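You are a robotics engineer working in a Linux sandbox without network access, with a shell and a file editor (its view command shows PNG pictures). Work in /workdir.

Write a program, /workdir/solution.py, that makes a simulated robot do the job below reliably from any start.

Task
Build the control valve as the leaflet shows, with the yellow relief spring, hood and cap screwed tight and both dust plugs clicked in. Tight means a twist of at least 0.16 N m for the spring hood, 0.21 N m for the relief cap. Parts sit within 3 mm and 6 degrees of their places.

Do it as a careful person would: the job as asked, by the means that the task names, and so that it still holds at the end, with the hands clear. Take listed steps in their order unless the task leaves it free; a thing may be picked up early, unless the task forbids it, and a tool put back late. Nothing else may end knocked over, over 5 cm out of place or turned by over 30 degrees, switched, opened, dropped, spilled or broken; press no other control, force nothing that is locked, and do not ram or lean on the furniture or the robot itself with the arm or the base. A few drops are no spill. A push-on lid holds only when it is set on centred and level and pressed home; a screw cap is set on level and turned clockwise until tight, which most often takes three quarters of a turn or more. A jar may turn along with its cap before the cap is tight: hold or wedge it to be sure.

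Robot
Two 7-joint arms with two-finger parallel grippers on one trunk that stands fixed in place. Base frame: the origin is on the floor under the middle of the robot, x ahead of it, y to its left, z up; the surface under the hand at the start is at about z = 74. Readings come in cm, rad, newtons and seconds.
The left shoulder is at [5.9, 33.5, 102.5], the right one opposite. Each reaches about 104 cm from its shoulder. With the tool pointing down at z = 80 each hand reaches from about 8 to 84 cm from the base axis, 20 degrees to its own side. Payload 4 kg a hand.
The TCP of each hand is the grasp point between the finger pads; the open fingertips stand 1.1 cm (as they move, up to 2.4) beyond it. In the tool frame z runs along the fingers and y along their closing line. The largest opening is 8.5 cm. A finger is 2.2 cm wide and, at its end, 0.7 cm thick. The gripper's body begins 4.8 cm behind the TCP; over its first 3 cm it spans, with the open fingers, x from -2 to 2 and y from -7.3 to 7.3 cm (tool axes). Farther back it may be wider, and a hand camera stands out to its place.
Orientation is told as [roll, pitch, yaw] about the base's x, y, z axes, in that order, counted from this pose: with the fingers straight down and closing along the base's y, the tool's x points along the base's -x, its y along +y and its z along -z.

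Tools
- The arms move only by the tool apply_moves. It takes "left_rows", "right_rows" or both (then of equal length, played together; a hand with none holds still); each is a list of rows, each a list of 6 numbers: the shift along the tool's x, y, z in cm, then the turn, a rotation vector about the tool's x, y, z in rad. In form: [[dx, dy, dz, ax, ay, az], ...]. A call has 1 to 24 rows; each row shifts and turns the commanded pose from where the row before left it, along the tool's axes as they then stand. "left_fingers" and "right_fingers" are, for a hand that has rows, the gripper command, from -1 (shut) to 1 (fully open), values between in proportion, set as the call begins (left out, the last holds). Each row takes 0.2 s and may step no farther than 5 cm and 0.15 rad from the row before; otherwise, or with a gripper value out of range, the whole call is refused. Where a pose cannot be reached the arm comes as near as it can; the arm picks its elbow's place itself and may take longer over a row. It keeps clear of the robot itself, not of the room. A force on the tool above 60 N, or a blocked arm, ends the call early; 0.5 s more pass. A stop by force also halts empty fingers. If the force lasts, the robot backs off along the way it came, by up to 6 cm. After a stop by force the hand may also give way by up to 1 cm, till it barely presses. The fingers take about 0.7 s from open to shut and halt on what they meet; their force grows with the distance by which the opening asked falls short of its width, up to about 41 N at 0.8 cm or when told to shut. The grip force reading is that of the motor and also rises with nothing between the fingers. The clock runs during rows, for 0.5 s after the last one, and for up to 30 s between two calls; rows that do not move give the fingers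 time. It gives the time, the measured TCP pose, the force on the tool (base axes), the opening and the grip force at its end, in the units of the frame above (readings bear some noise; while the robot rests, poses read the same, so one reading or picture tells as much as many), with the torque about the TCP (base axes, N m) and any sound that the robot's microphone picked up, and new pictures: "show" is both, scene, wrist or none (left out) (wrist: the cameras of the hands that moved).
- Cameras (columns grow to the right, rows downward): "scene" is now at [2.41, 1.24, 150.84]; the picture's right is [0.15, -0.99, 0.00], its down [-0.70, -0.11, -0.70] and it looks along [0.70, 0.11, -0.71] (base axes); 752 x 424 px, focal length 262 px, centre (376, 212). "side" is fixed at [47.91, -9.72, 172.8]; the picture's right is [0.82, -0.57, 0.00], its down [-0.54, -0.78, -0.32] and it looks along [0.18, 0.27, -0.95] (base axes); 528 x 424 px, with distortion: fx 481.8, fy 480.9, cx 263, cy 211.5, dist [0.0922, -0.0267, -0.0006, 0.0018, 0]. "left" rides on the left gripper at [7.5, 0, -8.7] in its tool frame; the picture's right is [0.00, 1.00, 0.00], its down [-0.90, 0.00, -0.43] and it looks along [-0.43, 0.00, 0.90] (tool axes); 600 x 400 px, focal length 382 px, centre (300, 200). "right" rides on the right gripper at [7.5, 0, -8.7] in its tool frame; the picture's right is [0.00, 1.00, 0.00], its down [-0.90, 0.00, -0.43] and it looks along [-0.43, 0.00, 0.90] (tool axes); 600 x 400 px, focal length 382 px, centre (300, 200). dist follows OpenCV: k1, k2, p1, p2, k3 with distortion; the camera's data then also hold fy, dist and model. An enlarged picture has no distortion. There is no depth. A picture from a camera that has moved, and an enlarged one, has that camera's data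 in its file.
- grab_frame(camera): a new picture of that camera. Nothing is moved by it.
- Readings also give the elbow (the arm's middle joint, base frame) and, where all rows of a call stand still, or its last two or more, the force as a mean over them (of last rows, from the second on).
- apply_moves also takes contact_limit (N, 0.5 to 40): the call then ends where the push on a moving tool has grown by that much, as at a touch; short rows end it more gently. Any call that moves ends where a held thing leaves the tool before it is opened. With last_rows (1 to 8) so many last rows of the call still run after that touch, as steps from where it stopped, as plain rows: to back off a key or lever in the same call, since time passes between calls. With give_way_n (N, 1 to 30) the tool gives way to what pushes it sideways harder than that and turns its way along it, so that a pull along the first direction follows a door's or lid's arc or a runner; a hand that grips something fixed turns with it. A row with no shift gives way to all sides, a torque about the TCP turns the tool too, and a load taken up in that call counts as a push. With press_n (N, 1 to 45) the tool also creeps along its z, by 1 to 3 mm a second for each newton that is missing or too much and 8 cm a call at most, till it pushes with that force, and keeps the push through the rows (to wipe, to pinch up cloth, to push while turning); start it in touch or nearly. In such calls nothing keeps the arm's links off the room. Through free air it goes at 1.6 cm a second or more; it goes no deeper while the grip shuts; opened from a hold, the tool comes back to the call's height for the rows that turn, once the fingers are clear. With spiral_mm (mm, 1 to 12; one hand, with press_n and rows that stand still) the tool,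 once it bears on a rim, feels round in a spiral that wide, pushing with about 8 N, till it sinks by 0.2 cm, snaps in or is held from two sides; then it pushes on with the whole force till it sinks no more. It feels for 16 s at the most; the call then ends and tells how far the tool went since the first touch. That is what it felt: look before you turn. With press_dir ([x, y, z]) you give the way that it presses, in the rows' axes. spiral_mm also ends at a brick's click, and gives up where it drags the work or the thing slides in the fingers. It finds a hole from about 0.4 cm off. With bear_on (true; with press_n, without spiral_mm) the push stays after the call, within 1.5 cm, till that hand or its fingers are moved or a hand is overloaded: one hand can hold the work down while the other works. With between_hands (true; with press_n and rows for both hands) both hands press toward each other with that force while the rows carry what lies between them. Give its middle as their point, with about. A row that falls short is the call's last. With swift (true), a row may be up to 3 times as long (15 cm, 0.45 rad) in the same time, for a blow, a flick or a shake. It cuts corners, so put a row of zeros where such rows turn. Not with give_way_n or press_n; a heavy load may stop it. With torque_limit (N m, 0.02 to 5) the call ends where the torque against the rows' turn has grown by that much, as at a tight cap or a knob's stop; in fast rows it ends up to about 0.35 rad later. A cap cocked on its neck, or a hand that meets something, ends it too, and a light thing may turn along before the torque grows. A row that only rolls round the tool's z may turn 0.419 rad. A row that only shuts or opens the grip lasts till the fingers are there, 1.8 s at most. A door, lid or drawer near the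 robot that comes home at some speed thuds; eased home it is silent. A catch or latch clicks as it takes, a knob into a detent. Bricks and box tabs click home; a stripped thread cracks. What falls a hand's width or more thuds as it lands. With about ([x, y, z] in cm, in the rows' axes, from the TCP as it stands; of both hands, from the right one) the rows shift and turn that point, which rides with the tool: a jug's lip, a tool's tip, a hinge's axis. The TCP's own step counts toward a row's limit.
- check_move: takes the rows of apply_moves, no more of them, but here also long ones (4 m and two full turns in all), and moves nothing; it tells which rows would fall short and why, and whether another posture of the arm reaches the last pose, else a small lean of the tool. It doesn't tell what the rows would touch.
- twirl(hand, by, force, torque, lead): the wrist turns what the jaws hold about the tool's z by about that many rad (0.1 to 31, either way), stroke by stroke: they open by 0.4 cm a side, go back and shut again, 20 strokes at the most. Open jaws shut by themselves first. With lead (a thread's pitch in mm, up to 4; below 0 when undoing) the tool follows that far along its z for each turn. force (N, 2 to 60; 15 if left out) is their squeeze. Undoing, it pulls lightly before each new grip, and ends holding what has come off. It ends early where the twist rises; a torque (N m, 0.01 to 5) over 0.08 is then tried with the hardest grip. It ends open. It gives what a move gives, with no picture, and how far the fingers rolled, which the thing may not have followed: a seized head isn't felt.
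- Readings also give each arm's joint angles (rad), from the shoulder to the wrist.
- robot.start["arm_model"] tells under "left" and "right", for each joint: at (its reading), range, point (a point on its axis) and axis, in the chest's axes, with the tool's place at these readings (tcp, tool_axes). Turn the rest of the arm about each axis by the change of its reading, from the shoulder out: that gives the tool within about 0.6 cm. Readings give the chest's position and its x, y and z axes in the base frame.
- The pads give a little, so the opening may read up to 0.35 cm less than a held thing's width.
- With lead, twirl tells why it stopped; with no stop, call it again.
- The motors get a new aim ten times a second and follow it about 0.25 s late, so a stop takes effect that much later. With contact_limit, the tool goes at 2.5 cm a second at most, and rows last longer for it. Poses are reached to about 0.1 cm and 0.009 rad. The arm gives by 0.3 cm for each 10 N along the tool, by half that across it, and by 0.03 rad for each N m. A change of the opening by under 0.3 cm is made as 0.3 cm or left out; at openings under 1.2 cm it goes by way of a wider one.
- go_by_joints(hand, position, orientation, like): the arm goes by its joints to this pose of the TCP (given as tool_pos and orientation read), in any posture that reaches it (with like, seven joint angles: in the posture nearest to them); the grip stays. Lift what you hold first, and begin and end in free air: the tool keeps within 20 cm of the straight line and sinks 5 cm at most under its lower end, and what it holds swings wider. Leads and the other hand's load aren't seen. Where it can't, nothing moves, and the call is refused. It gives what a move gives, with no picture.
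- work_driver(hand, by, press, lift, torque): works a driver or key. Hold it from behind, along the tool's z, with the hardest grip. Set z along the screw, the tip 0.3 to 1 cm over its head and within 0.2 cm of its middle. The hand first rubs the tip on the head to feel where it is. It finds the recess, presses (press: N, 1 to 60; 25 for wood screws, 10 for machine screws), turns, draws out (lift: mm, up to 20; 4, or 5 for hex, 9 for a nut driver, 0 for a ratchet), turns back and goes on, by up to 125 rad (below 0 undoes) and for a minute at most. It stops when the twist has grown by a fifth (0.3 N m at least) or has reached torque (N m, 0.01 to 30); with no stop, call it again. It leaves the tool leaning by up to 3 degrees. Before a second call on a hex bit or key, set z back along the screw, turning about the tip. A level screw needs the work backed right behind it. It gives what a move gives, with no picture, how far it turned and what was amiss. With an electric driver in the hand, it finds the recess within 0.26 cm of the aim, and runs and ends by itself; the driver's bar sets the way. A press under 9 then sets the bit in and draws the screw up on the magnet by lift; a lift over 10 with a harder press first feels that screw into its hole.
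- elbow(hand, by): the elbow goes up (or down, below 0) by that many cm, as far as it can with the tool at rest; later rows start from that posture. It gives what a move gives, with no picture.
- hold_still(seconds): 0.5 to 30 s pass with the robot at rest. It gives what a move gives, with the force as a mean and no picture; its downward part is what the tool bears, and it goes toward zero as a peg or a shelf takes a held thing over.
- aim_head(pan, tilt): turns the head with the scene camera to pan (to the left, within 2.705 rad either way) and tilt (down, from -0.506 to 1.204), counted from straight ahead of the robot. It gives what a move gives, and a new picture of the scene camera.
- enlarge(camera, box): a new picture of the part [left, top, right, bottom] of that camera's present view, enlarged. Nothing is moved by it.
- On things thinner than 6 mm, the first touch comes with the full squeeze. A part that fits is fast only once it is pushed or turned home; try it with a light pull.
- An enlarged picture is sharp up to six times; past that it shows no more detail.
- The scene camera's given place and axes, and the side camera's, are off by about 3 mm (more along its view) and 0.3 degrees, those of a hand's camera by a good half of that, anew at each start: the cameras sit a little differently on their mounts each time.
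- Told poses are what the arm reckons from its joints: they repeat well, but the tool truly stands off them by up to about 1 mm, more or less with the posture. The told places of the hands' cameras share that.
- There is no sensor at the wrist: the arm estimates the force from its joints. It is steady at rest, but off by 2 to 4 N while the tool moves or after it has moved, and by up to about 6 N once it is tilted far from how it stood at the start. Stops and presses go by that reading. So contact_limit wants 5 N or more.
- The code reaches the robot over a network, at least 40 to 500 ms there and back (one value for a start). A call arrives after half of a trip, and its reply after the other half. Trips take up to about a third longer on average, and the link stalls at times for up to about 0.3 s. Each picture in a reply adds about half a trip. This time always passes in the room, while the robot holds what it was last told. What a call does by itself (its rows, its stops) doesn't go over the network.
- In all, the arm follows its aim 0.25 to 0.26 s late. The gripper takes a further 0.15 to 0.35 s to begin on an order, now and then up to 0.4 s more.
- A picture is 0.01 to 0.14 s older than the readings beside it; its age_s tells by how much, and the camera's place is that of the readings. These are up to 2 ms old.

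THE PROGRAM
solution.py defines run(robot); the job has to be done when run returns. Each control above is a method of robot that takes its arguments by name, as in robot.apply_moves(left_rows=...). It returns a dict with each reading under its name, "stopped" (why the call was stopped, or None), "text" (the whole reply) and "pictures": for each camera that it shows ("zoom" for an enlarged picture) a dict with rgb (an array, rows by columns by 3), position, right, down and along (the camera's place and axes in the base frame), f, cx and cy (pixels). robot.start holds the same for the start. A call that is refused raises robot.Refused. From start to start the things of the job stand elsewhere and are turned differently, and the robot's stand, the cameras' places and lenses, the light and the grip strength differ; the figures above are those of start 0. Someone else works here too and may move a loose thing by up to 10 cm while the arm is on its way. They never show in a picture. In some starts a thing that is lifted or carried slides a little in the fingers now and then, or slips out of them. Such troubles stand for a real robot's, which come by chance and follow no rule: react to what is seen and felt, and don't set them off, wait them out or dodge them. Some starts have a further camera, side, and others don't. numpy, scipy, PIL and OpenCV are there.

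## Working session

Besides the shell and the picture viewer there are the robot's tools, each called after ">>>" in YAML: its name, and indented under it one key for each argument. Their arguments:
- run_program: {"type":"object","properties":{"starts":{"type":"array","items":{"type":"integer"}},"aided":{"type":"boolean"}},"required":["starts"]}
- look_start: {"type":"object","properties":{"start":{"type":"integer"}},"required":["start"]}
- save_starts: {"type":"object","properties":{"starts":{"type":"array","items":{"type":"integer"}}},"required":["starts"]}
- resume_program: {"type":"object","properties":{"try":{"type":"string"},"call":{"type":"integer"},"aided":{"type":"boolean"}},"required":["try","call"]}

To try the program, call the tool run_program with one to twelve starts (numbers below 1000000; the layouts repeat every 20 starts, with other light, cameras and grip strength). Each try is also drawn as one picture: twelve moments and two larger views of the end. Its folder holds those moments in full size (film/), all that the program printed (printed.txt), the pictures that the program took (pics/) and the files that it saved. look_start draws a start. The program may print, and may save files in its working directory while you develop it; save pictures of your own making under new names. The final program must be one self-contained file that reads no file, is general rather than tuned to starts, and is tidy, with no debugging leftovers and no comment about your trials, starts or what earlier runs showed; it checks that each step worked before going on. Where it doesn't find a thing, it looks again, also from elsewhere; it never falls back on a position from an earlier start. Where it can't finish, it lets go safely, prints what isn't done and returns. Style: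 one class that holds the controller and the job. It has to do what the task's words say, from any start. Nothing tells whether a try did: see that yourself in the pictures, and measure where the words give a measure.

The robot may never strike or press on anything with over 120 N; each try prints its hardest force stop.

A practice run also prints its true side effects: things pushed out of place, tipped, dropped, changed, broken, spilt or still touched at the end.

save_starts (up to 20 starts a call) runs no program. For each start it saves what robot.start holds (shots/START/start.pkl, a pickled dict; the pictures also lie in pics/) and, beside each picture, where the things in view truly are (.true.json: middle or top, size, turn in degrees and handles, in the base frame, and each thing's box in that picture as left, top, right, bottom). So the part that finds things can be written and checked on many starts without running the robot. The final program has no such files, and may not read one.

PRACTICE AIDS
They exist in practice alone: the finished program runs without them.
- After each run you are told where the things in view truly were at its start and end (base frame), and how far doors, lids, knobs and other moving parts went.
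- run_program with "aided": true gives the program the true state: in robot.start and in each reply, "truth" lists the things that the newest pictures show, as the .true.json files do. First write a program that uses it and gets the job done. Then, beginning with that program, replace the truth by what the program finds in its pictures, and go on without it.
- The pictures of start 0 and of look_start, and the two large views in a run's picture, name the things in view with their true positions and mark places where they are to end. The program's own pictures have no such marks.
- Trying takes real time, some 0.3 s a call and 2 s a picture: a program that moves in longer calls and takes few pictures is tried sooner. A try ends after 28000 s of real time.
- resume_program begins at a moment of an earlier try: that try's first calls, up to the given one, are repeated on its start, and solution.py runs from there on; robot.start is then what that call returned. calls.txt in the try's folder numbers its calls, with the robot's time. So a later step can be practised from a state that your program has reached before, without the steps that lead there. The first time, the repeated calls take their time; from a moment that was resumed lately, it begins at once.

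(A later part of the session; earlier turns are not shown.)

```bash
cd /workdir && cat src/a_head.py src/b_geom.py
```

```text
"""Builds the control valve as the leaflet shows.

All lengths are in cm, angles in rad.  The hands grasp with a lean, camera on the far side, so that they
reach far enough and look down on the work.  Things are found and measured by laying their outlines over
the edges in the hand cameras' pictures.
"""
from functools import lru_cache
from types import SimpleNamespace as Record

import cv2
import numpy as np
from scipy.spatial.transform import Rotation

UP = np.array([0.0, 0.0, 1.0])
HANDS = ("left", "right")
SIDE = {"left": 1, "right": -1}
READING_ZERO = np.diag([-1.0, 1.0, -1.0])
FLIP = np.diag([1.0, -1.0, -1.0])
STILL = [0.0] * 6

# The robot.
WRIST_BEHIND_TCP = 31.0
LEAST_REACH, EASY_REACH, FULL_REACH = 29.0, 69.5, 72.3
PAD_HALF_WIDTH = 1.1
FULL_OPENING = 8.5
GAP = 1.2
CAMERA_DOWN = 0.44
AZIMUTHS = np.radians(np.arange(-172.5, 173, 7.5))
LEANS = (0.25, 0.33, 0.41, 0.5, 0.6, 0.7, 0.8)
ODD_LEANS = (-0.75, -0.6, -0.45, -0.3, -0.15, 0.15, 0.25, 0.35, 0.45, 0.6, 0.75, 0.9, 1.05)
SKEWS = np.radians(np.arange(-75, 91, 15))
MOST_TWIST = 2.7
STROKE = np.pi / 3
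LEAD = 0.15 / (2 * np.pi)

# The valve body and its surroundings: heights over the table, half sizes, places along the body's length.
TABLE_ABOUT = 74.0
BODY_TOP, PLATE_TOP, BOARD_TOP = 7.4, 1.0, 2.4
BODY_HALF, PLATE_HALF, BOARD_HALF = (2.79, 9.76), (4.7, 12.3), (7.0, 8.5)
LEAFLET_TOP, LEAFLET_LEAN = 26.5, 0.5
SEATS = {"P": 7.77, "spool neck": 3.18, "relief neck": -3.18, "T": -7.77}
PORT_RADIUS = 0.89
PEG_HEIGHT = 1.4
CELL = 0.25

# From where a survey looks: rounds of places beside the body's middle, places ahead of it, and a height.
ROUNDS = (((8, 24, 40), (-20, -8, 4, 10), 32), ((0, 17, 34, 51), (-24, -13, -2), 36))

# How well a model has to match: in the survey to be worth a look or to need none, and in a close look.
FAINT, PLAIN = 0.05, 0.45
SEEN, SURE = 0.5, 0.72

# Colours as ranges of hue, saturation and brightness, the finger pads being a grey of 100.
GLARE = 225
COLOURS = {
    "grey": ((-60, 0.0, 55), (300, 0.11, 999)), "black": ((-60, 0.0, 0), (300, 0.4, 75)),
    "red": ((-15, 0.5, 30), (12, 1.0, 999)), "copper": ((13, 0.5, 40), (27, 1.0, 999)),
    "brass": ((33, 0.54, 50), (52, 1.0, 999)), "green": ((75, 0.28, 30), (160, 1.0, 999)),
    "blue": ((205, 0.48, 40), (240, 1.0, 999)), "paint": ((200, 0.22, 30), (235, 1.0, 999)),
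    "wood": ((24, 0.33, 50), (38, 0.58, 999)), "paper": ((-60, 0.0, 85), (300, 0.11, 999)),
}


def shape(profile, bore=(), hexagon=None, **more):
    """A turned shape: outer profile and bore as (radius, height), and a hexagon as (corner radius, height)."""
    radius = hexagon[0] if hexagon else max(r for r, _ in profile)
    return Record(profile=profile, bore=list(bore), hexagon=hexagon, radius=radius, height=profile[-1][1],
                  hollow=bore[-1][0] if len(bore) > 1 else 0.0, **more)


def part(profile, bore=(), hexagon=None, *, colour, take, width, tint=0.6, rises=(0.0,), tilts=(np.pi / 2,)):
    """A part.  At least a share of it, the tint, shows its colour.  The fingertips take it at a height where it has
    a width.  It stands with its foot at one of the rises over what bears it, or has fallen by one of the tilts."""
    stances = [(0.0, rise) for rise in rises] + [(tilt, 0.0) for tilt in tilts]
    return shape(profile, bore, hexagon, colour=colour, tint=tint, take=take, width=width, tilts=tilts, stances=stances)


def tube(outer, inner, height):
    return [(outer, 0), (outer, height)], [(inner, height), (inner, 0)]


PLUG = [(0.85, 0), (0.85, 0.9), (1.2, 0.9), (1.2, 1.82), (1.12, 1.9)]
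EITHER_WAY = (np.pi / 2, np.pi)
PARTS = {
    "hood": part([(1.85, 0), (1.85, 5.68), (1.73, 5.8)], [(1.5, 0)], colour="black", take=3.1, width=3.7,
                 tilts=EITHER_WAY),
    "red plug": part(PLUG, colour="red", take=1.15, width=2.4, tilts=EITHER_WAY),
    "blue plug": part(PLUG, colour="blue", take=1.15, width=2.4, tilts=EITHER_WAY),
    "collar": part(*tube(1.15, 0.54, 0.8), colour="brass", take=0.2, width=2.3),
    "washer": part(*tube(1.53, 1.18, 0.3), colour="copper", take=-0.3, width=3.06, rises=(0.8, 0.0), tilts=()),
    "centring spring": part(*tube(0.82, 0.56, 2.3), colour="red", take=0.6, width=1.65),
    "yellow spring": part(*tube(0.55, 0.34, 2.92), colour="brass", take=1.3, width=1.1),
    "green spring": part(*tube(0.55, 0.34, 2.92), colour="green", take=1.3, width=1.1),
    "cap": part([(1.45, 0), (1.45, 3.2), (1.4, 3.4), (1.1, 3.7)], [(1.1, 0)], (1.67, 3.2), colour="brass",
                take=1.2, width=2.9, tilts=EITHER_WAY),
    "spool": part([(0.7, 0), (0.8, 0.1), (0.8, 3.0), (0.6, 3.05), (0.6, 3.7), (0.8, 3.75), (0.8, 4.8), (0.6, 4.85),
                   (0.6, 5.55), (0.8, 5.6), (0.8, 6.7), (0.7, 6.8), (0.5, 6.8), (0.5, 10.9), (0.4, 11.0)],
                  colour="grey", tint=0.15, take=8.6, width=1.0, rises=(-1.9, 0.0)),
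    "poppet": part([(0.25, 0), (0.6, 0.45), (0.6, 1.4), (0.5, 1.5), (0.3, 1.5), (0.3, 4.1), (0.2, 4.2)],
                   colour="grey", tint=0.45, take=2.8, width=0.6, tilts=(1.68,)),
}
NECKS = {"spool neck": shape([(1.5, 0), (1.5, 0.9), (1.4, 1.0)], [(0.9, 1.0), (0.81, 0.91)]),
         "relief neck": shape([(1.1, 0), (1.1, 1.1), (1.0, 1.2)], [(0.7, 1.2), (0.61, 1.11)])}
SHAPES = {**PARTS, **NECKS}
SPARE = "green spring"

# The leaflet's steps, with heights of the part's foot over the body's top: where it begins to enter, from where on
# the seat guides it, where it comes to rest, and where it belongs once it is screwed or pressed home.
STEPS = [Record(name=name, seat=seat, kind=kind, entry=entry, guided=guided, rest=rest, home=home)
         for name, seat, kind, entry, guided, rest, home in (
             ("spool", "spool neck", "set", 1.0, -2.0, -5.8, -5.8),
             ("collar", "spool neck", "set", 5.2, 4.0, 1.0, 1.0),
             ("centring spring", "spool neck", "set", 5.2, 3.8, 1.8, 1.8),
             ("collar", "spool neck", "set", 5.2, 4.6, 4.2, 4.2),
             ("hood", "spool neck", "screw", 5.2, 1.35, 0.6, 0.0),
             ("poppet", "relief neck", "set", 1.2, -0.2, -1.2, -1.2),
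             ("yellow spring", "relief neck", "set", 3.0, 1.6, 0.3, 0.3),
             ("washer", "relief neck", "set", 3.3, 0.8, 0.0, 0.0),
             ("cap", "relief neck", "screw", 3.3, 1.65, 0.9, 0.3),
             ("red plug", "P", "click", 0.0, -0.12, -0.2, -0.85),
             ("blue plug", "T", "click", 0.0, -0.12, -0.2, -0.85))]
TIGHT = 0.5
TOO_HIGH = 0.35

# The parts whose slide in the fingers the camera can measure, and the least slide that it tells for sure.
SLIDE_SEEN_FROM = {"spool": 0.0, "hood": 0.35, "cap": 0.25, "red plug": 0.25, "blue plug": 0.25}


def altered(record, **values):
    return Record(**{**vars(record), **values})


def best_first(scored):
    return sorted(scored, key=lambda pair: -pair[0])


def turn(vector):
    return Rotation.from_rotvec(vector).as_matrix()


def turn_between(start, end):
    """The rotation vector, in base axes, that takes one set of axes to another."""
    return Rotation.from_matrix(end @ start.T).as_rotvec()


def unit(vectors):
    return vectors / np.linalg.norm(vectors, axis=-1, keepdims=True)


def wrapped(angle):
    return (angle + np.pi) % (2 * np.pi) - np.pi


def heading(azimuth):
    return np.array([np.cos(azimuth), np.sin(azimuth), 0.0])


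def posed(azimuth, tilt=0.0):
    """The axes of a thing whose top is tilted toward an azimuth."""
    cos, sin, along, across = np.cos(tilt), np.sin(tilt), heading(azimuth), heading(azimuth + np.pi / 2)
    return np.column_stack([cos * along - sin * UP, across, sin * along + cos * UP])


def leaning(azimuth, lean):
    """Tool axes with the camera toward an azimuth and the fingers leaning that way."""
    return posed(azimuth, -lean) @ FLIP


def attitude(axes):
    """The azimuth and the lean of tool axes."""
    azimuth = np.arctan2(axes[0, 1], -axes[1, 1])
    return azimuth, np.arctan2(axes[:, 2] @ heading(azimuth), -axes[2, 2])


def lies(tilt):
    return abs(np.sin(tilt)) > 0.7


def thing(name, foot, azimuth=0.0, tilt=0.0):
    """A part as it stands or lies in the room."""
    form, axes = SHAPES[name], posed(azimuth, tilt) @ turn(np.pi / 6 * lies(tilt) * UP)
    return Record(name=name, form=form, foot=foot, middle=foot + form.height / 2 * axes[:, 2],
                  azimuth=azimuth, tilt=tilt, axes=axes, doubted=False)


def moved(item, by):
    return thing(item.name, item.foot + by, item.azimuth, item.tilt)


def displaced(item, shift, spin):
    """A part shifted, and turned about its middle."""
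    axes = turn(spin) @ item.axes
    x, y, _ = axes[:, 2] if abs(axes[2, 2]) < 0.9999 else axes[:, 0]
    foot = item.middle + shift - item.form.height / 2 * axes[:, 2]
    return altered(thing(item.name, foot, np.arctan2(y, x), np.arccos(axes[2, 2].clip(-1, 1))), axes=axes)


def resting(name, spot, azimuth, tilt, rise=0.0):
    """A part whose middle is over a spot, and whose lowest point is higher than that by rise."""
    form = PARTS[name]
    lowest = min(z * np.cos(tilt) - r * abs(np.sin(tilt)) for r, z in form.profile)
    return thing(name, spot - form.height / 2 * np.sin(tilt) * heading(azimuth) + (rise - lowest) * UP, azimuth, tilt)


def turns(form, tilt, step):
    """Azimuths, at most a step apart, for all the ways that a tilted part can look."""
    period = np.pi * (1 if form.hollow else 2) if lies(tilt) else STROKE if form.hexagon else step
    return np.linspace(0, period, int(np.ceil(period / step)), endpoint=False)


def aspects(item):
    """All ways to tell how a part rests, each with an azimuth that the fingers can take it from."""
    if abs(np.sin(item.tilt)) < 0.25:
        tilt = np.pi * (item.axes[2, 2] < 0)
        corners = wrapped(np.arctan2(item.axes[1, 0], item.axes[0, 0]) + STROKE * np.arange(6))
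        return [thing(item.name, item.middle - item.form.height / 2 * np.cos(tilt) * UP, azimuth, tilt)
                for azimuth in (corners if item.form.hexagon else AZIMUTHS)]
    ends = [(item.foot, item.tilt)] + [(2 * item.middle - item.foot, item.tilt - np.pi)] * bool(item.form.hollow)
    return [thing(item.name, foot, wrapped(item.azimuth + about), wrapped(tilt * np.cos(about)))
            for foot, tilt in ends for about in (0, np.pi)]


def fingertip(opening):
    """How far the fingertips stand beyond the TCP; the fingers swing on links."""
    return 2.41 + np.sqrt(5.71 ** 2 - (opening / 2 - 0.57) ** 2) - 5.71


def lowest_corner(place, axes, opening):
    """The height of the fingertips' lowest corner at a pose."""
    return place[2] + fingertip(opening) * axes[2, 2] - PAD_HALF_WIDTH * abs(axes[2, 0])


def hand_boxes(opening):
    """The hand as boxes (low corner, high corner) in tool axes; the fingers and the palm come first."""
    y, tip = opening / 2, fingertip(opening)
    finger = [(1.1, y, y + 0.7, tip - 3.8, tip), (0.75, y + 0.7, y + 1.3, tip - 3.9, tip - 0.6),
              (1.95, y + 0.1, y + 1.7, tip - 5.6, tip - 3.8), (1.35, y + 1.7, y + 3.4, tip - 5.7, tip - 4.1),
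              (1.95, max(y - 0.3, 0), min(y + 4.3, 7.3), tip - 7.4, tip - 5.6)]
    boxes = [((-x, min(s * a, s * b), c), (x, max(s * a, s * b), d)) for x, a, b, c, d in finger for s in (1, -1)]
    span = min(6.2 + 0.4 * y, 7.3)
    boxes += [((-2, -span, -9), (2, span, -4.8)), ((-5.2, -1.9, -13), (-3, 1.9, -8.5)),
              ((-3.8, -3.8, -14), (3.8, 3.8, -9.3)), ((6.2, -2, -11.8), (9.7, 2, -7.9)),
              ((-4.7, -4.7, -31), (7.5, 4.7, -14))]
    return np.array(boxes)


@lru_cache
def hand_points(opening):
    """Points all over the hand's surface, in tool axes."""
    points = []
    for low, high in hand_boxes(opening):
        spacing = 0.7 if high[2] > -4.5 else 1.6
        ticks = [np.linspace(a, b, int(np.ceil((b - a) / spacing)) + 1) for a, b in zip(low, high)]
        grid = np.stack(np.meshgrid(*ticks), axis=-1).reshape(-1, 3)
        points.append(grid[((grid == low) | (grid == high)).any(axis=1)])
    return np.vstack(points)


def hold_at(item, corner, lean, skew, width, ground):
    """A hold with the fingertips' lowest corner at a point: the part's foot in tool axes, and its pitch there."""
    corner = np.r_[corner[:2], max(corner[2], ground + 0.1)]
    foot = (item.foot - corner) @ leaning(item.azimuth - skew, lean)
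    return Record(name=item.name, foot=foot + [-np.sign(lean) * PAD_HALF_WIDTH, 0, fingertip(width)], skew=skew,
                  pitch=item.tilt + lean, width=width, grounded=corner[2] < ground + 0.15, tilt=None)


def neat_holds(item, ground, lean):
    """The one hold that takes a part squarely, so that it can be stood up or fitted."""
    form, axis = item.form, item.axes[:, 2]
    if lies(item.tilt):
        corner = item.foot + min(max(form.take, 1.7), form.height - 0.2) * axis - 0.6 * UP
    else:
        corner = item.foot + (form.take if axis[2] > 0 else min(form.height - 0.2, 2.5)) * axis
        overlap = item.middle[2] + form.height / 2 - max(corner[2], ground + 0.1)
        corner -= np.sign(lean) * np.clip(0.35 * overlap / abs(np.tan(lean)), 0.2, 0.6) * heading(item.azimuth)
    return [hold_at(item, corner, lean, 0.0, form.width, ground)]


def rough_holds(item, ground, lean):
    """Holds that take a part anywhere and askew.  They serve only to move it, at the tilt that it has."""
    form, holds = item.form, []
    skin = np.vstack([ring(item.foot + z * item.axes[:, 2], radius_at(form, z), item.axes, 12)[0]
                      for z in np.linspace(0, form.height, 25)])
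    for share in (0.5,) if form.height < 3 else (0.25, 0.5, 0.75):
        for skew in SKEWS if lies(item.tilt) else SKEWS[3:7] if form.hexagon else (0.0,):
            axes = leaning(item.azimuth - skew, lean)
            corner = item.foot + share * form.height * item.axes[:, 2] - 0.6 * lies(item.tilt) * UP
            corner -= 0.35 * np.sign(lean) * heading(item.azimuth - skew)
            x, y, z = ((skin - corner) @ axes).T
            between = (abs(x - np.sign(lean) * PAD_HALF_WIDTH) < PAD_HALF_WIDTH + 0.3) & (z < 0.3)
            width = np.ceil(10 * abs(y[between]).max(initial=0.3)) / 5
            if width + GAP < FULL_OPENING:
                holds.append(altered(hold_at(item, corner, lean, skew, width, ground), tilt=item.tilt))
    return holds


def carrying(hold, item):
    """The tool's pose at which a held part stands or lies as given."""
    axes = leaning(item.azimuth - hold.skew, wrapped(hold.pitch - item.tilt))
    return item.foot - axes @ hold.foot, axes


def carried(hold, place, axes):
    """A held part as it is at a pose of the tool."""
    azimuth, lean = attitude(axes)
    return thing(hold.name, place + axes @ hold.foot, azimuth + hold.skew, hold.pitch - lean)


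def block(centre, azimuth, half, top, rounding=0.0):
    """An obstacle as a rounded box that stands on the table."""
    return [centre[0], centre[1], azimuth, half[0], half[1], rounding, top]


def post(foot, radius, top):
    return block(foot, 0.0, (0.0, 0.0), top, radius)


def bounds(item):
    half = item.form.height / 2 * abs(np.sin(item.tilt))
    return block(item.middle, item.azimuth, (half, 0.0), top_of(item), item.form.radius)


def beside(points, blocks):
    """How far each point is outside each block, seen from above."""
    x, y, angle, half_x, half_y, rounding, _ = np.transpose(blocks)
    dx, dy = points[:, :1] - x, points[:, 1:2] - y
    out_x = np.abs(dx * np.cos(angle) + dy * np.sin(angle)) - half_x
    out_y = np.abs(dy * np.cos(angle) - dx * np.sin(angle)) - half_y
    return np.hypot(out_x.clip(0), out_y.clip(0)) + np.maximum(out_x, out_y).clip(max=0) - rounding


def clearances(points, blocks):
    """How far points stay from each of the blocks that they come near."""
    blocks = blocks[(blocks[:, 6] > points[:, 2].min() - 2) & (beside(points[::20], blocks).min(axis=0) < 8)]
    points = points[points[:, 2] < blocks[:, 6].max(initial=points[:, 2].min()) + 2]
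    aside, above = beside(points, blocks), points[:, 2:] - blocks[:, 6]
    return (np.hypot(aside.clip(0), above.clip(0)) + np.maximum(aside, above).clip(max=0)).min(axis=0)


def ring(centre, radius, axes=np.eye(3), count=40):
    """Points and tangents of a circle about the third of the axes."""
    angle = np.linspace(0, 2 * np.pi, count, endpoint=False)
    cos, sin = np.cos(angle)[:, None], np.sin(angle)[:, None]
    return centre + radius * (cos * axes[:, 0] + sin * axes[:, 1]), cos * axes[:, 1] - sin * axes[:, 0]


def line(start, end, count):
    """Points and tangents of a straight edge."""
    start, end = np.asarray(start, float), np.asarray(end, float)
    share = (np.arange(count)[:, None] + 0.5) / count
    return start + share * (end - start), np.tile(unit(end - start), (count, 1))


def joined(edges):
    return np.vstack([edge[0] for edge in edges]), np.vstack([edge[1] for edge in edges])


def outline(item, eye):
    """The edges of a thing that an eye sees: its rims and its flanks."""
    form, foot, axes = item.form, item.foot, item.axes
    seen = axes.T @ (eye - foot)
    off_axis = np.hypot(*seen[:2])
    steepness = off_axis / np.linalg.norm(seen)
    profile, edges = form.profile, []
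    if form.hexagon:
        profile, (radius, top) = profile[2:], form.hexagon
        corners = ring(np.zeros(3), radius, count=6)[0]
        for corner, neighbour in zip(corners, np.roll(corners, 1, axis=0)):
            edges += [line(corner + z * UP, neighbour + z * UP, 8) for z in (0, top)]
            edges.append(line(corner, corner + top * UP, int(2 + 12 * steepness)))
    edges += [ring(z * UP, r, count=int(np.clip(40 * r, 12, 48))) for r, z in profile + form.bore]
    for (r0, z0), (r1, z1) in zip(profile, profile[1:]):
        if r0 == r1 and z1 - z0 > 0.5 and off_axis > 1.2 * r0:
            count = int(np.clip(20 * (z1 - z0) * steepness / np.sqrt(r0), 2, 24))
            for sign in (1, -1):
                out = r0 * heading(np.arctan2(seen[1], seen[0]) + sign * np.arccos(r0 / off_axis))
                edges.append(line(out + z0 * UP, out + z1 * UP, count))
    points, tangents = joined(edges)
    points, tangents = foot + points @ axes.T, tangents @ axes.T
    clear = ~behind_thing(points, eye, item)
    return points[clear], tangents[clear]


def radius_at(form, z):
    radii, heights = np.transpose(form.profile)
    return np.interp(z, heights + 1e-6 * np.arange(len(heights)), radii)


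def behind_thing(points, eye, item):
    """Which of the points a thing hides from an eye."""
    form = item.form
    way = (points[:, None] + unit(eye - points)[:, None] * np.geomspace(0.05, 16, 56)[:, None] - item.foot) @ item.axes
    r, z = np.hypot(way[..., 0], way[..., 1]), way[..., 2]
    outer, inner = radius_at(form, z), form.hollow or -1
    if form.hexagon:
        off_flat = np.arctan2(way[..., 1], way[..., 0]) % (np.pi / 3) - np.pi / 6
        outer = np.where(z < form.hexagon[1], outer / np.cos(off_flat), outer)
    return ((z > 0.01) & (z < form.height - 0.01) & (r < outer - 0.015) & (r > inner + 0.015)).any(axis=1)


def behind_boxes(points, eye, boxes):
    """Which of the points are hidden from an eye by boxes, all in the boxes' axes."""
    cuts = (boxes[:, :, None] - points) / (eye - points + 1e-9)
    enter, leave = cuts.min(axis=1).max(axis=2), cuts.max(axis=1).min(axis=2)
    return ((enter < leave) & (leave > 0) & (enter < 1)).any(axis=0)


def marrow(item):
    """Points within a part's material."""
    form = item.form
    return np.vstack([ring(item.foot + z * item.axes[:, 2], (radius_at(form, z) + form.hollow) / 2, item.axes, 8)[0]
                      for z in np.linspace(0.2, 1, 5) * form.height])


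def halo(item, eye):
    """Points that an eye sees just outside a part."""
    spine = item.foot + np.linspace(0, item.form.height, 6)[:, None] * item.axes[:, 2]
    sight = unit(item.middle - eye)
    facing = posed(np.arctan2(sight[1], sight[0]), np.arccos(sight[2]))
    points = np.vstack([ring(centre, item.form.radius + 0.4, facing, 12)[0] for centre in spine])
    apart = np.linalg.norm(np.cross(spine - eye, unit(points - eye)[:, None]), axis=2)
    return points[apart.min(axis=1) > item.form.radius + 0.3]


def frame(*items):
    """Points that frame some things."""
    return np.vstack([ring(item.foot + z * item.axes[:, 2], item.form.radius, item.axes, 12)[0]
                      for item in items for z in (0, item.form.height)])


def top_of(item):
    return frame(item)[:, 2].max()


def project(view, points):
    local = (points - view.eye) @ view.axes
    return view.centre + view.f * local[..., :2] / local[..., 2:]


def back_project(view, pixels, height):
    rays = np.column_stack([(pixels - view.centre) / view.f, np.ones(len(pixels))]) @ view.axes.T
    return view.eye + rays * (height - view.eye[2]) / rays[:, 2:]


def sample(image, pixels):
    """An image's values at pixels; zero outside it."""
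    count = pixels.size // 2
    rows = np.resize(pixels, (count // 1024 + 1, 1024, 2)).astype(np.float32)
    values = cv2.remap(image, rows, None, cv2.INTER_LINEAR, borderValue=0)
    return values.reshape(-1, *image.shape[2:])[:count].reshape(pixels.shape[:-1] + image.shape[2:])


def layers(image):
    """A picture's colours, and its edges as vectors at twice their angle: by strength, and by sureness."""
    soft = cv2.GaussianBlur(image, (0, 0), 1.0)
    dx, dy = (cv2.Sobel(soft, cv2.CV_32F, *order) / 3.2 for order in ((1, 0), (0, 1)))
    energy = (dx * dx + dy * dy).sum(axis=2, keepdims=True)
    energy += max(4 * np.median(energy), 16)
    direction = np.dstack([(dx * dx - dy * dy).sum(axis=2), 2 * (dx * dy).sum(axis=2)])
    colours = cv2.cvtColor(soft, cv2.COLOR_RGB2HSV)
    colours[..., 0] = (colours[..., 0] + 60) % 360 - 60
    return dict(image=soft.clip(0, 255).astype(np.uint8), colours=colours.astype(np.float16), edges=direction / energy ** 0.7,
                sure=direction / energy)


def coloured(view, colour):
    low, high = COLOURS[colour]
    return ((view.colours >= low) & (view.colours <= high)).all(axis=2).astype(np.float32)


def changes(view, earlier, height):
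    """Where a view differs from an earlier one that was taken from about the same place over a surface."""
    corners = np.float32([[0, 0], [1, 0], [1, 1], [0, 1]] * view.size)
    warp = cv2.getPerspectiveTransform(corners, np.float32(project(view, back_project(earlier, corners, height))))
    new = view.image + 20.0
    old = cv2.warpPerspective(earlier.image, warp, new.shape[1::-1], borderMode=cv2.BORDER_REPLICATE) + 20.0
    old *= np.median(new / old, axis=(0, 1))
    near = np.ones((5, 5))
    differs = ((new > 1.12 * cv2.dilate(old, near)) | (new < 0.88 * cv2.erode(old, near))).any(axis=2)
    return cv2.dilate(differs.astype(np.uint8), near)


def colour_fit(view, mask, item, offsets=0.0):
    """How well a mask fills a part and spares what is round it, from 0 to 1."""
    inside, outside = (sample(mask, project(view, points + offsets)).mean(axis=-1)
                       for points in (marrow(item), halo(item, view.eye)))
    return np.minimum(inside / item.form.tint, 1) * (1 - outside) ** 2


def crossings(view, points, tangents):
    """Where edge points lie in a picture, their normals there, and these at twice their angle."""
    pixels = project(view, points)
    normals = unit(project(view, points + 1e-3 * tangents) - pixels)[:, ::-1] * [1, -1]
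    return pixels, normals, np.column_stack([normals[:, 0] ** 2 - normals[:, 1] ** 2, 2 * normals.prod(axis=1)])


def match(sights, shifts, spins, pivot, pull=0.0):
    """The shift, and the spin about a pivot, that lay edges best on their views; sights are pairs of these.

    Both are mixed from the greatest ones given.  The search is a swarm of guesses that narrows as the pictures
    sharpen; pull favours small motions.
    """
    motions = np.array([np.r_[shift, 0, 0, 0] for shift in shifts] + [np.r_[0, 0, 0, spin] for spin in spins])
    tracks, across = [], []
    for view, (points, tangents) in sights:
        if len(points) >= 12:
            pixels, normals, doubled = crossings(view, points, tangents)
            ways = motions[:, None, :3] + np.cross(motions[:, None, 3:], points - pivot)
            flow = (project(view, points + 1e-3 * ways) - pixels) * 1e3
            tracks.append((view.edges, pixels, doubled, flow))
            across.append((flow * normals).sum(axis=2))
    if not tracks:
        return np.zeros((2, 3))
    across = np.hstack(across)
    spreads, ways = np.linalg.eigh(across @ across.T / across.shape[1])
    spreads = np.sqrt(np.maximum(spreads, 1e-9))
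    blur = 1.0
    while np.prod(np.maximum(2 * spreads / blur, 1)) > 1500:
        blur *= 1.3
    random = np.random.default_rng(0)
    guesses = np.vstack([np.zeros(len(motions)), random.uniform(-1, 1, (3000, len(motions)))])
    while True:
        scores = np.zeros(len(guesses))
        for edges, pixels, doubled, flow in tracks:
            field = cv2.GaussianBlur(edges, (0, 0), blur) if blur > 0.6 else edges
            scores += np.tensordot(sample(field, pixels + np.tensordot(guesses, flow, 1)), doubled)
        scores -= pull * scores.max() * (guesses ** 2).sum(axis=1)
        best = guesses[np.argsort(-scores)[:60 if blur > 1 else 8]]
        if blur < 0.1:
            return (best[0] @ motions).reshape(2, 3)
        scatter = random.normal(size=(600, len(motions))) * np.minimum(blur / spreads, 0.4) @ ways.T
        guesses = np.vstack([best, np.clip(best[np.arange(600) % len(best)] + scatter, -1, 1)])
        blur *= 0.6


def support(view, edges):
    """The share of the edge points that lie on an edge of the picture that runs the same way."""
    if len(edges[0]) < 12:
        return 0.0
    pixels, normals, doubled = crossings(view, *edges)
    near = pixels + np.array([-1.0, 0.0, 1.0])[:, None, None] * normals
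    return float(((sample(view.sure, near) * doubled).sum(axis=2).max(axis=0) > 0.6).mean())


def patches(mask, least):
    """The pixels of each connected patch of a mask that has at least so many, the largest first."""
    count, labels, stats, _ = cv2.connectedComponentsWithStats(mask.astype(np.uint8))
    return [np.argwhere(labels == label)[:, ::-1] for label in sorted(range(1, count), key=lambda k: -stats[k, 4])
            if stats[label, 4] >= least]


def rectangle(points):
    """The centre of the least rectangle round points, and the azimuth of its short side, away from the robot."""
    centre, size, degrees = cv2.minAreaRect(points[:, :2].astype(np.float32))
    return np.array(centre), (np.radians(degrees + 90 * (size[0] > size[1])) + np.pi / 2) % np.pi - np.pi / 2
```

```bash
cd /workdir && cat src/c_move.py src/d_see.py
```

```text
class ValveBuilder:
    def __init__(self, robot):
        self.robot = robot
        self.readings = dict(robot.start)
        self.aim, self.lens, self.shoulder = {}, {}, {}
        for hand in HANDS:
            place, axes = self.aim[hand] = self.pose(hand)
            self.shoulder[hand] = np.add(robot.start["chest position"], robot.start["arm_model"][hand]["point"][1])
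            picture = robot.start["pictures"][hand]
            told = np.column_stack([picture[key] for key in ("right", "down", "along")])
            self.lens[hand] = Record(place=axes.T @ (picture["position"] - place),
                                     axes=Rotation.from_matrix(axes.T @ told).as_matrix(),
                                     f=picture["f"], size=np.array(picture["rgb"].shape[1::-1]),
                                     shift=np.zeros(3), roll=0.0, gain=np.ones(3))
        self.body, self.table = None, TABLE_ABOUT
        self.working, self.hold, self.first_views = None, None, {}
        self.boards, self.leaflet, self.pegs, self.loose, self.fitted, self.missed = [], [], [], [], [], []

    # ------------------------------------------------------------------ moving

    def call(self, control, **arguments):
        reply = getattr(self.robot, control)(**arguments)
        self.readings.update(reply)
        return reply

    def pose(self, hand):
        axes = Rotation.from_euler("xyz", self.readings[hand + "_orientation"]).as_matrix() @ READING_ZERO
        return np.array(self.readings[hand + "_tool_pos"]), axes

    def opening(self, hand):
        return self.readings[hand + "_width"]

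    def force(self, hand):
        return np.array(self.readings[hand + "_wrist_force"])

    def follow(self, hand, poses, step=3.0, swing=0.1, rest=0, **options):
        """Goes through poses in straight lines, then rests for some rows.  False if it was stopped or fell short."""
        place, axes = self.aim[hand]
        rows = []
        for next_place, next_axes in poses:
            shift, spin = next_place - place, axes.T @ turn_between(axes, next_axes)
            count = int(np.ceil(max(np.linalg.norm(shift) / step, np.linalg.norm(spin) / swing) - 1e-6))
            rows += [np.r_[(axes @ turn(spin * i / count)).T @ shift / count, spin / count].tolist()
                     for i in range(count)]
            place, axes = next_place, next_axes
        rows += [STILL] * max(rest, not rows)
        for batch in np.array_split(rows, -(-len(rows) // 24)):
            reply = self.call("apply_moves", **{hand + "_rows": batch.tolist()}, **options)
            if reply["stopped"] or "out of reach" in reply["text"]:
                self.aim[hand] = self.pose(hand)
                return False
        real_place, real_axes = self.pose(hand)
        if "press_n" in options or np.linalg.norm(real_place - place) > 0.6:
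            self.aim[hand] = real_place, real_axes
        elif rest:
            self.aim[hand] = (place + real_place) / 2, turn(turn_between(axes, real_axes) / 2) @ axes
        else:
            self.aim[hand] = place, axes
        return True

    def shift(self, hand, by, **options):
        place, axes = self.aim[hand]
        return self.follow(hand, [(place + by, axes)], **options)

    def settle(self, hand, place, axes, tolerance=0.05):
        """Comes down to a pose, and does so anew from just above until it is met closely."""
        for _ in range(4):
            self.follow(hand, [(place + 0.4 * UP, axes), (place, axes)], step=1.5, rest=2)
            if np.linalg.norm((self.pose(hand)[0] - place)[:2]) < tolerance:
                break

    def press(self, hand, force, rows=2, **options):
        """Bears straight down with a force."""
        self.follow(hand, [], rest=rows, press_n=force, press_dir=(self.pose(hand)[1].T @ -UP).tolist(), **options)

    def fingers(self, hand, opening):
        command = float(np.clip(2 * opening / FULL_OPENING - 1, -1, 1))
        self.call("apply_moves", **{hand + "_rows": [STILL], hand + "_fingers": command})

    @staticmethod
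    def home(hand):
        return np.array([46.0, 34.0 * SIDE[hand], 102.0]), leaning(0, CAMERA_DOWN)

    def take_posture(self, hand):
        """Brings an arm, elbow up and camera outward, to its place beside the work."""
        place, axes = self.home(hand)
        angles = Rotation.from_matrix(axes @ READING_ZERO).as_euler("xyz")
        self.call("go_by_joints", hand=hand, position=place.tolist(), orientation=angles.tolist(),
                  like=[0.0, 0.1, 0.0, 2.0, 0.0, 0.6, 0.0])
        self.aim[hand] = self.pose(hand)

    def stretch(self, hand, place, axes):
        """The distance from shoulder to wrist at a pose."""
        return np.linalg.norm(place - WRIST_BEHIND_TCP * axes[:, 2] - self.shoulder[hand])

    def within_reach(self, hand, place, axes):
        """A pose shifted toward the robot or away from it as far as the arm needs."""
        for shift in sorted(np.arange(-20, 20, 0.5), key=abs):
            if LEAST_REACH < self.stretch(hand, place + [shift, 0, 0], axes) < FULL_REACH:
                return place + [shift, 0, 0], axes
        return place, axes

    def travel_height(self, hold=None):
        """The height of the TCP at which the hand and what it holds pass over everything."""
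        tops = [top_of(item) for item in self.loose + self.fitted] + [self.table + BODY_TOP + 1.2]
        hang = np.linalg.norm(frame(carried(hold, np.zeros(3), FLIP)), axis=1).max() if hold else 0.0
        return max(tops) + 1.3 + max(hang, 3.0)

    def travel(self, hand, place, axes):
        """Goes up, over and down to a pose, once the other hand is out of the way.  Whether it got there."""
        if self.working != hand:
            self.park()
        self.working = hand
        level = self.travel_height(self.hold)
        place, axes = self.within_reach(hand, place, axes)
        for _ in range(3):
            here, now = self.aim[hand]
            start = np.r_[here[:2], max(here[2], level), attitude(now)]
            end = np.r_[place[:2], max(place[2], level), attitude(axes)]
            way = np.linspace(start, end, 2 + int(np.abs(end - start)[3:].sum() / 0.4))
            poses = [self.within_reach(hand, point[:3], leaning(*point[3:])) for point in way]
            if self.follow(hand, poses, step=3.0 if self.hold else 4.5, rest=2 * (place[2] >= level)):
                return place[2] >= level or self.follow(hand, [(place, axes)], rest=2)
            if self.readings["stopped"]:
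                break
        return False

    def park(self):
        if self.working:
            self.travel(self.working, *self.home(self.working))
        self.working = None

    def straighten(self, hand):
        """Takes the posture anew if the elbow has wandered off or the wrist has flipped, as that spoils the aim."""
        angles = np.abs(self.readings[hand + "_joint angles"])
        if angles[2] > 1.0 or angles[4] > 1.7:
            self.travel(hand, *self.home(hand))
            self.take_posture(hand)

    # ------------------------------------------------------------------ seeing

    def vantage(self, hand, place, axes):
        """A view without a picture: how a hand's camera is placed at a pose."""
        lens = self.lens[hand]
        return Record(f=lens.f, centre=lens.size / 2, size=lens.size, eye=place + axes @ (lens.place + lens.shift),
                      axes=axes @ lens.axes, tool=place, tool_axes=axes, opening=self.opening(hand))

    def look(self, hand, *at, margin=1.0):
        """A view from a hand's camera; with things to look at, enlarged as far as it holds them."""
        lens, view = self.lens[hand], self.vantage(hand, *self.pose(hand))
        zoom = 1
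        if at:
            pixels = project(view, frame(*at))
            border = margin * lens.f / np.linalg.norm(at[0].middle - view.eye)
            zoom = min(3, *(lens.size / (np.ptp(pixels, axis=0) + 2 * border)))
        if zoom > 1.1:
            half = lens.size / zoom / 2
            middle = np.clip((pixels.min(axis=0) + pixels.max(axis=0)) / 2, half, lens.size - half)
            reply = self.robot.enlarge(camera=hand, box=np.r_[middle - half, middle + half].round().tolist())
        else:
            reply = self.robot.grab_frame(camera=hand)
        picture = next(iter(reply["pictures"].values()))
        told = np.column_stack([picture[key] for key in ("right", "down", "along")])
        tool_axes = told @ lens.axes.T
        view = self.vantage(hand, picture["position"] - tool_axes @ lens.place, tool_axes)
        vars(view).update(layers((picture["rgb"] * lens.gain).astype(np.float32)), f=picture["f"],
                          centre=np.array([picture["cx"], picture["cy"]]) - 0.5, axes=told @ turn(lens.roll * UP),
                          size=np.array(picture["rgb"].shape[1::-1]))
        return view

    def calibrate(self, hand):
        """Finds how the camera sits on its mount and how it tints, from the way it shows the fingers."""
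        lens = self.lens[hand]
        self.fingers(hand, 5.0)
        view = self.look(hand)
        corner = np.array([0, view.opening / 2, fingertip(view.opening)])

        def on_fingers(*marks):
            points, tangents = joined([line(*((corner + mark) * [1, side, 1]), 20)
                                       for mark in marks for side in (1, -1)])
            return view.tool + points @ view.tool_axes.T, tangents @ view.tool_axes.T

        edges = on_fingers(((1.05, 0.167, -3.4), (1.05, 0.167, -0.5)), ((1.05, 0.676, -3.4), (1.05, 0.676, -0.5)),
                           ((1.05, 0.27, -3.613), (1.05, 0.58, -3.613)), ((0.75, 0.1, 0.292), (0.75, 0.58, 0.292)),
                           ((-1.15, 0.015, -2.1), (-1.15, 0.015, -0.5)))
        along = view.axes[:, 2]
        shift, spin = match([(view, edges)], (view.tool_axes * [0.6, 0.6, 0.8]).T, [0.012 * along], view.eye, 0.02)
        view.eye, view.axes = view.eye - shift, turn(-spin) @ view.axes
        if support(view, edges) < 0.6:
            return False
        pads = on_fingers(((1.05, 0.42, -3.0), (1.05, 0.42, -0.6)))[0]
        lens.shift, lens.roll = lens.shift - shift @ view.tool_axes, lens.roll - spin @ along
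        lens.gain = lens.gain * 100 / np.median(sample(view.image, project(view, pads)), axis=0)
        return True

    def visible(self, view, points, slack=0.0, covers=()):
        """Which of the points lie in the picture, hidden by neither fingers, body, boards nor some other things."""
        pixels = project(view, points)
        border = 2 + slack * view.f / np.linalg.norm(points - view.eye, axis=1, keepdims=True)
        clear = ((pixels > border) & (pixels < view.size - 1 - border)).all(axis=1)
        solids = [(view.tool, view.tool_axes, hand_boxes(view.opening)[:11] + [[-slack / 2], [slack / 2]])]
        solids += [(np.array([x, y, top - 0.1]), posed(azimuth), np.array([[(-a, -b, -10), (a, b, 0)]]))
                   for x, y, azimuth, a, b, _, top in self.bearers()]
        for origin, axes, boxes in solids:
            clear[clear] = ~behind_boxes((points[clear] - origin) @ axes, (view.eye - origin) @ axes, boxes)
        for cover in covers:
            if np.linalg.norm(cover.middle - points, axis=1).min(initial=np.inf) < 16:
                clear[clear] = ~behind_thing(points[clear], view.eye, cover)
        return clear

    def shown(self, view, edges, covers, slack=0.0):
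        clear = self.visible(view, edges[0], slack, covers)
        return edges[0][clear], edges[1][clear]

    def others(self, item=None):
        """All that stands about but for one part."""
        return [other for other in self.loose + self.fitted + self.necks() if other is not item]

    def likeness(self, view, item, covers):
        """How well a view bears out a part, by its edges and its colour, from 0 to 1."""
        inside = marrow(item)
        inside = inside[self.visible(view, inside, covers=covers)]
        if not len(inside):
            return 0.0
        mask = np.maximum(coloured(view, item.form.colour), view.colours[..., 2] > GLARE)
        tint = sample(mask, project(view, inside)).mean() / item.form.tint
        return support(view, self.shown(view, outline(item, view.eye), covers)) * min(1.5 * tint, 1)

    def fit_resting(self, views, item, covers, reach, free=False):
        """Lays the model of a part on views of it; if free, it may also rise and tilt.  Returns (likeness, part)."""
        spins = np.eye(3) if free else np.outer(lies(item.tilt) or bool(item.form.hexagon), UP)
        for far, swing in [(reach, 0.3)] * (1 + free) + [(0.15, 0.06)]:
            sights = [(view, self.shown(view, outline(item, view.eye), covers)) for view in views]
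            shifts = np.diag([far, far, far if free else 0.15 * (len(views) > 1)])
            item = displaced(item, *match(sights, shifts, swing * spins, item.middle))
        on_paper = np.mean([sample(coloured(view, "paper"), project(view, halo(item, view.eye))).mean()
                            for view in views])
        return np.mean([self.likeness(view, item, covers) for view in views]) * min(1.7 * (1 - on_paper), 1), item

    def refit(self, view, item, reach):
        """Corrects the place of a loose part if a view bears it out.  Returns the likeness."""
        likeness, found = self.fit_resting([view], item, self.others(item), reach)
        if likeness > SEEN:
            vars(item).update(vars(found), doubted=item.doubted)
        return likeness

    def fit_held(self, view, hold, reach):
        """How a part sits in the fingers as a view shows it: (likeness, hold)."""
        axes, pivot = view.tool_axes, np.array([0.0, 0.0, 1.5])
        for far in [reach] * (1 + (reach > 1)) + [0.18]:
            edges = self.shown(view, outline(carried(hold, view.tool, axes), view.eye), [])
            shift, spin = match([(view, edges)], (axes * [far, min(far / 6, 0.1), far]).T,
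                                [min(far / 4, 0.25) * axes[:, 1]], view.tool + axes @ pivot, 0.1) @ axes
            hold = altered(hold, foot=pivot + turn(spin) @ (hold.foot - pivot) + shift, pitch=hold.pitch - spin[1])
        return self.likeness(view, carried(hold, view.tool, axes), []), altered(hold, foot=hold.foot * [1, 0, 1])

    def face(self, hand, item, choice=0):
        """Brings a hand's camera to where it sees much of a thing from the side: the best place, or a later choice."""
        self.straighten(hand)
        azimuth, level = self.bearing(hand, item.middle), self.travel_height()
        options = []
        aside = 0.55 * SIDE[hand]
        for share, spot in ((1.0, (1, 0.45)), (1.0, (1 + aside, 0.55)), (0.9, (1 - aside, 0.55)), (0.6, (1, 0.95))):
            for lean in np.arange(0.7, 0.2, -0.08):
                view = self.vantage(hand, level * UP, leaning(azimuth, lean))
                sighted = back_project(view, view.centre[None] * spot, item.middle[2])[0]
                pose = self.within_reach(hand, view.tool + item.middle - sighted, view.tool_axes)
                if self.stretch(hand, *pose) > 22 + 40 * lean:
                    break
            view = self.vantage(hand, *pose)
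            edges = outline(item, view.eye)[0]
            options.append((share * self.visible(view, edges, covers=self.others(item)).mean(), pose))
        self.travel(hand, *best_first(options)[choice][1])

    # ------------------------------------------------------------------ the valve body

    def seat(self, name):
        """The point where a bore's axis meets the top of the body."""
        return self.body.centre + SEATS[name] * heading(self.body.azimuth + np.pi / 2)

    def necks(self):
        return [thing(name, self.seat(name)) for name in NECKS]

    def in_place(self, step, height, azimuth=0.0):
        """A step's part on the axis of its seat, with its foot at a height over the body."""
        return thing(step.name, self.seat(step.seat) + height * UP, azimuth)

    def body_edges(self, view, covers):
        corners = [self.body.centre + posed(self.body.azimuth) @ [x * BODY_HALF[0], y * BODY_HALF[1], 0]
                   for x, y in ((1, 1), (1, -1), (-1, -1), (-1, 1))]
        edges = [line(corners[i - 1], corners[i], 40 if i % 2 else 16) for i in range(4)]
        edges += [ring(self.seat(port), PORT_RADIUS) for port in "PT"]
        edges += [outline(neck, view.eye) for neck in self.necks()]
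        return self.shown(view, joined(edges), self.fitted + covers, 0.2)

    def fit_body(self, view, reach, rise=0.0, swing=0.0, covers=()):
        """Moves the body's model onto a view if that bears it out; rise and swing free its height and its turn."""
        before = self.body
        edges = self.body_edges(view, list(covers))
        shift, spin = match([(view, edges)], np.diag([reach, reach, rise]), [swing * UP], before.centre)
        self.body = Record(centre=before.centre + shift, azimuth=before.azimuth + spin[2])
        borne = support(view, self.body_edges(view, list(covers)))
        if borne < 0.4:
            self.body = before
        self.table = self.body.centre[2] - BODY_TOP
        return borne

    def look_down(self, hand, x, y, height, slant=0.0):
        """A view from above a point, straight down or slanting away from the robot."""
        self.straighten(hand)
        self.travel(hand, np.array([x - 3.0, y, self.table + height - 11.0]), leaning(0, CAMERA_DOWN + slant))
        return self.look(hand)

    def find_body(self):
        for hand, x, y in (("left", 63, 10), ("right", 63, -15), ("left", 50, 30), ("right", 50, -30)):
            view = self.look_down(hand, x, y, 41)
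            paint = cv2.morphologyEx(coloured(view, "paint").astype(np.uint8), cv2.MORPH_CLOSE, np.ones((7, 7)))
            for patch in patches(paint, 1500)[:2]:
                points = back_project(view, patch, self.table + BODY_TOP)
                centre, azimuth = rectangle(points)
                self.body = Record(centre=np.r_[centre, self.table + BODY_TOP], azimuth=azimuth)
                close = self.look_down(hand, centre[0] - 4, centre[1], 31)
                if self.fit_body(close, 1.5, 1.5, 0.06) > 0.5 and self.fit_body(close, 0.15, 0.3, 0.01) > 0.8:
                    return True
                self.body, self.table = None, TABLE_ABOUT
        return False
```

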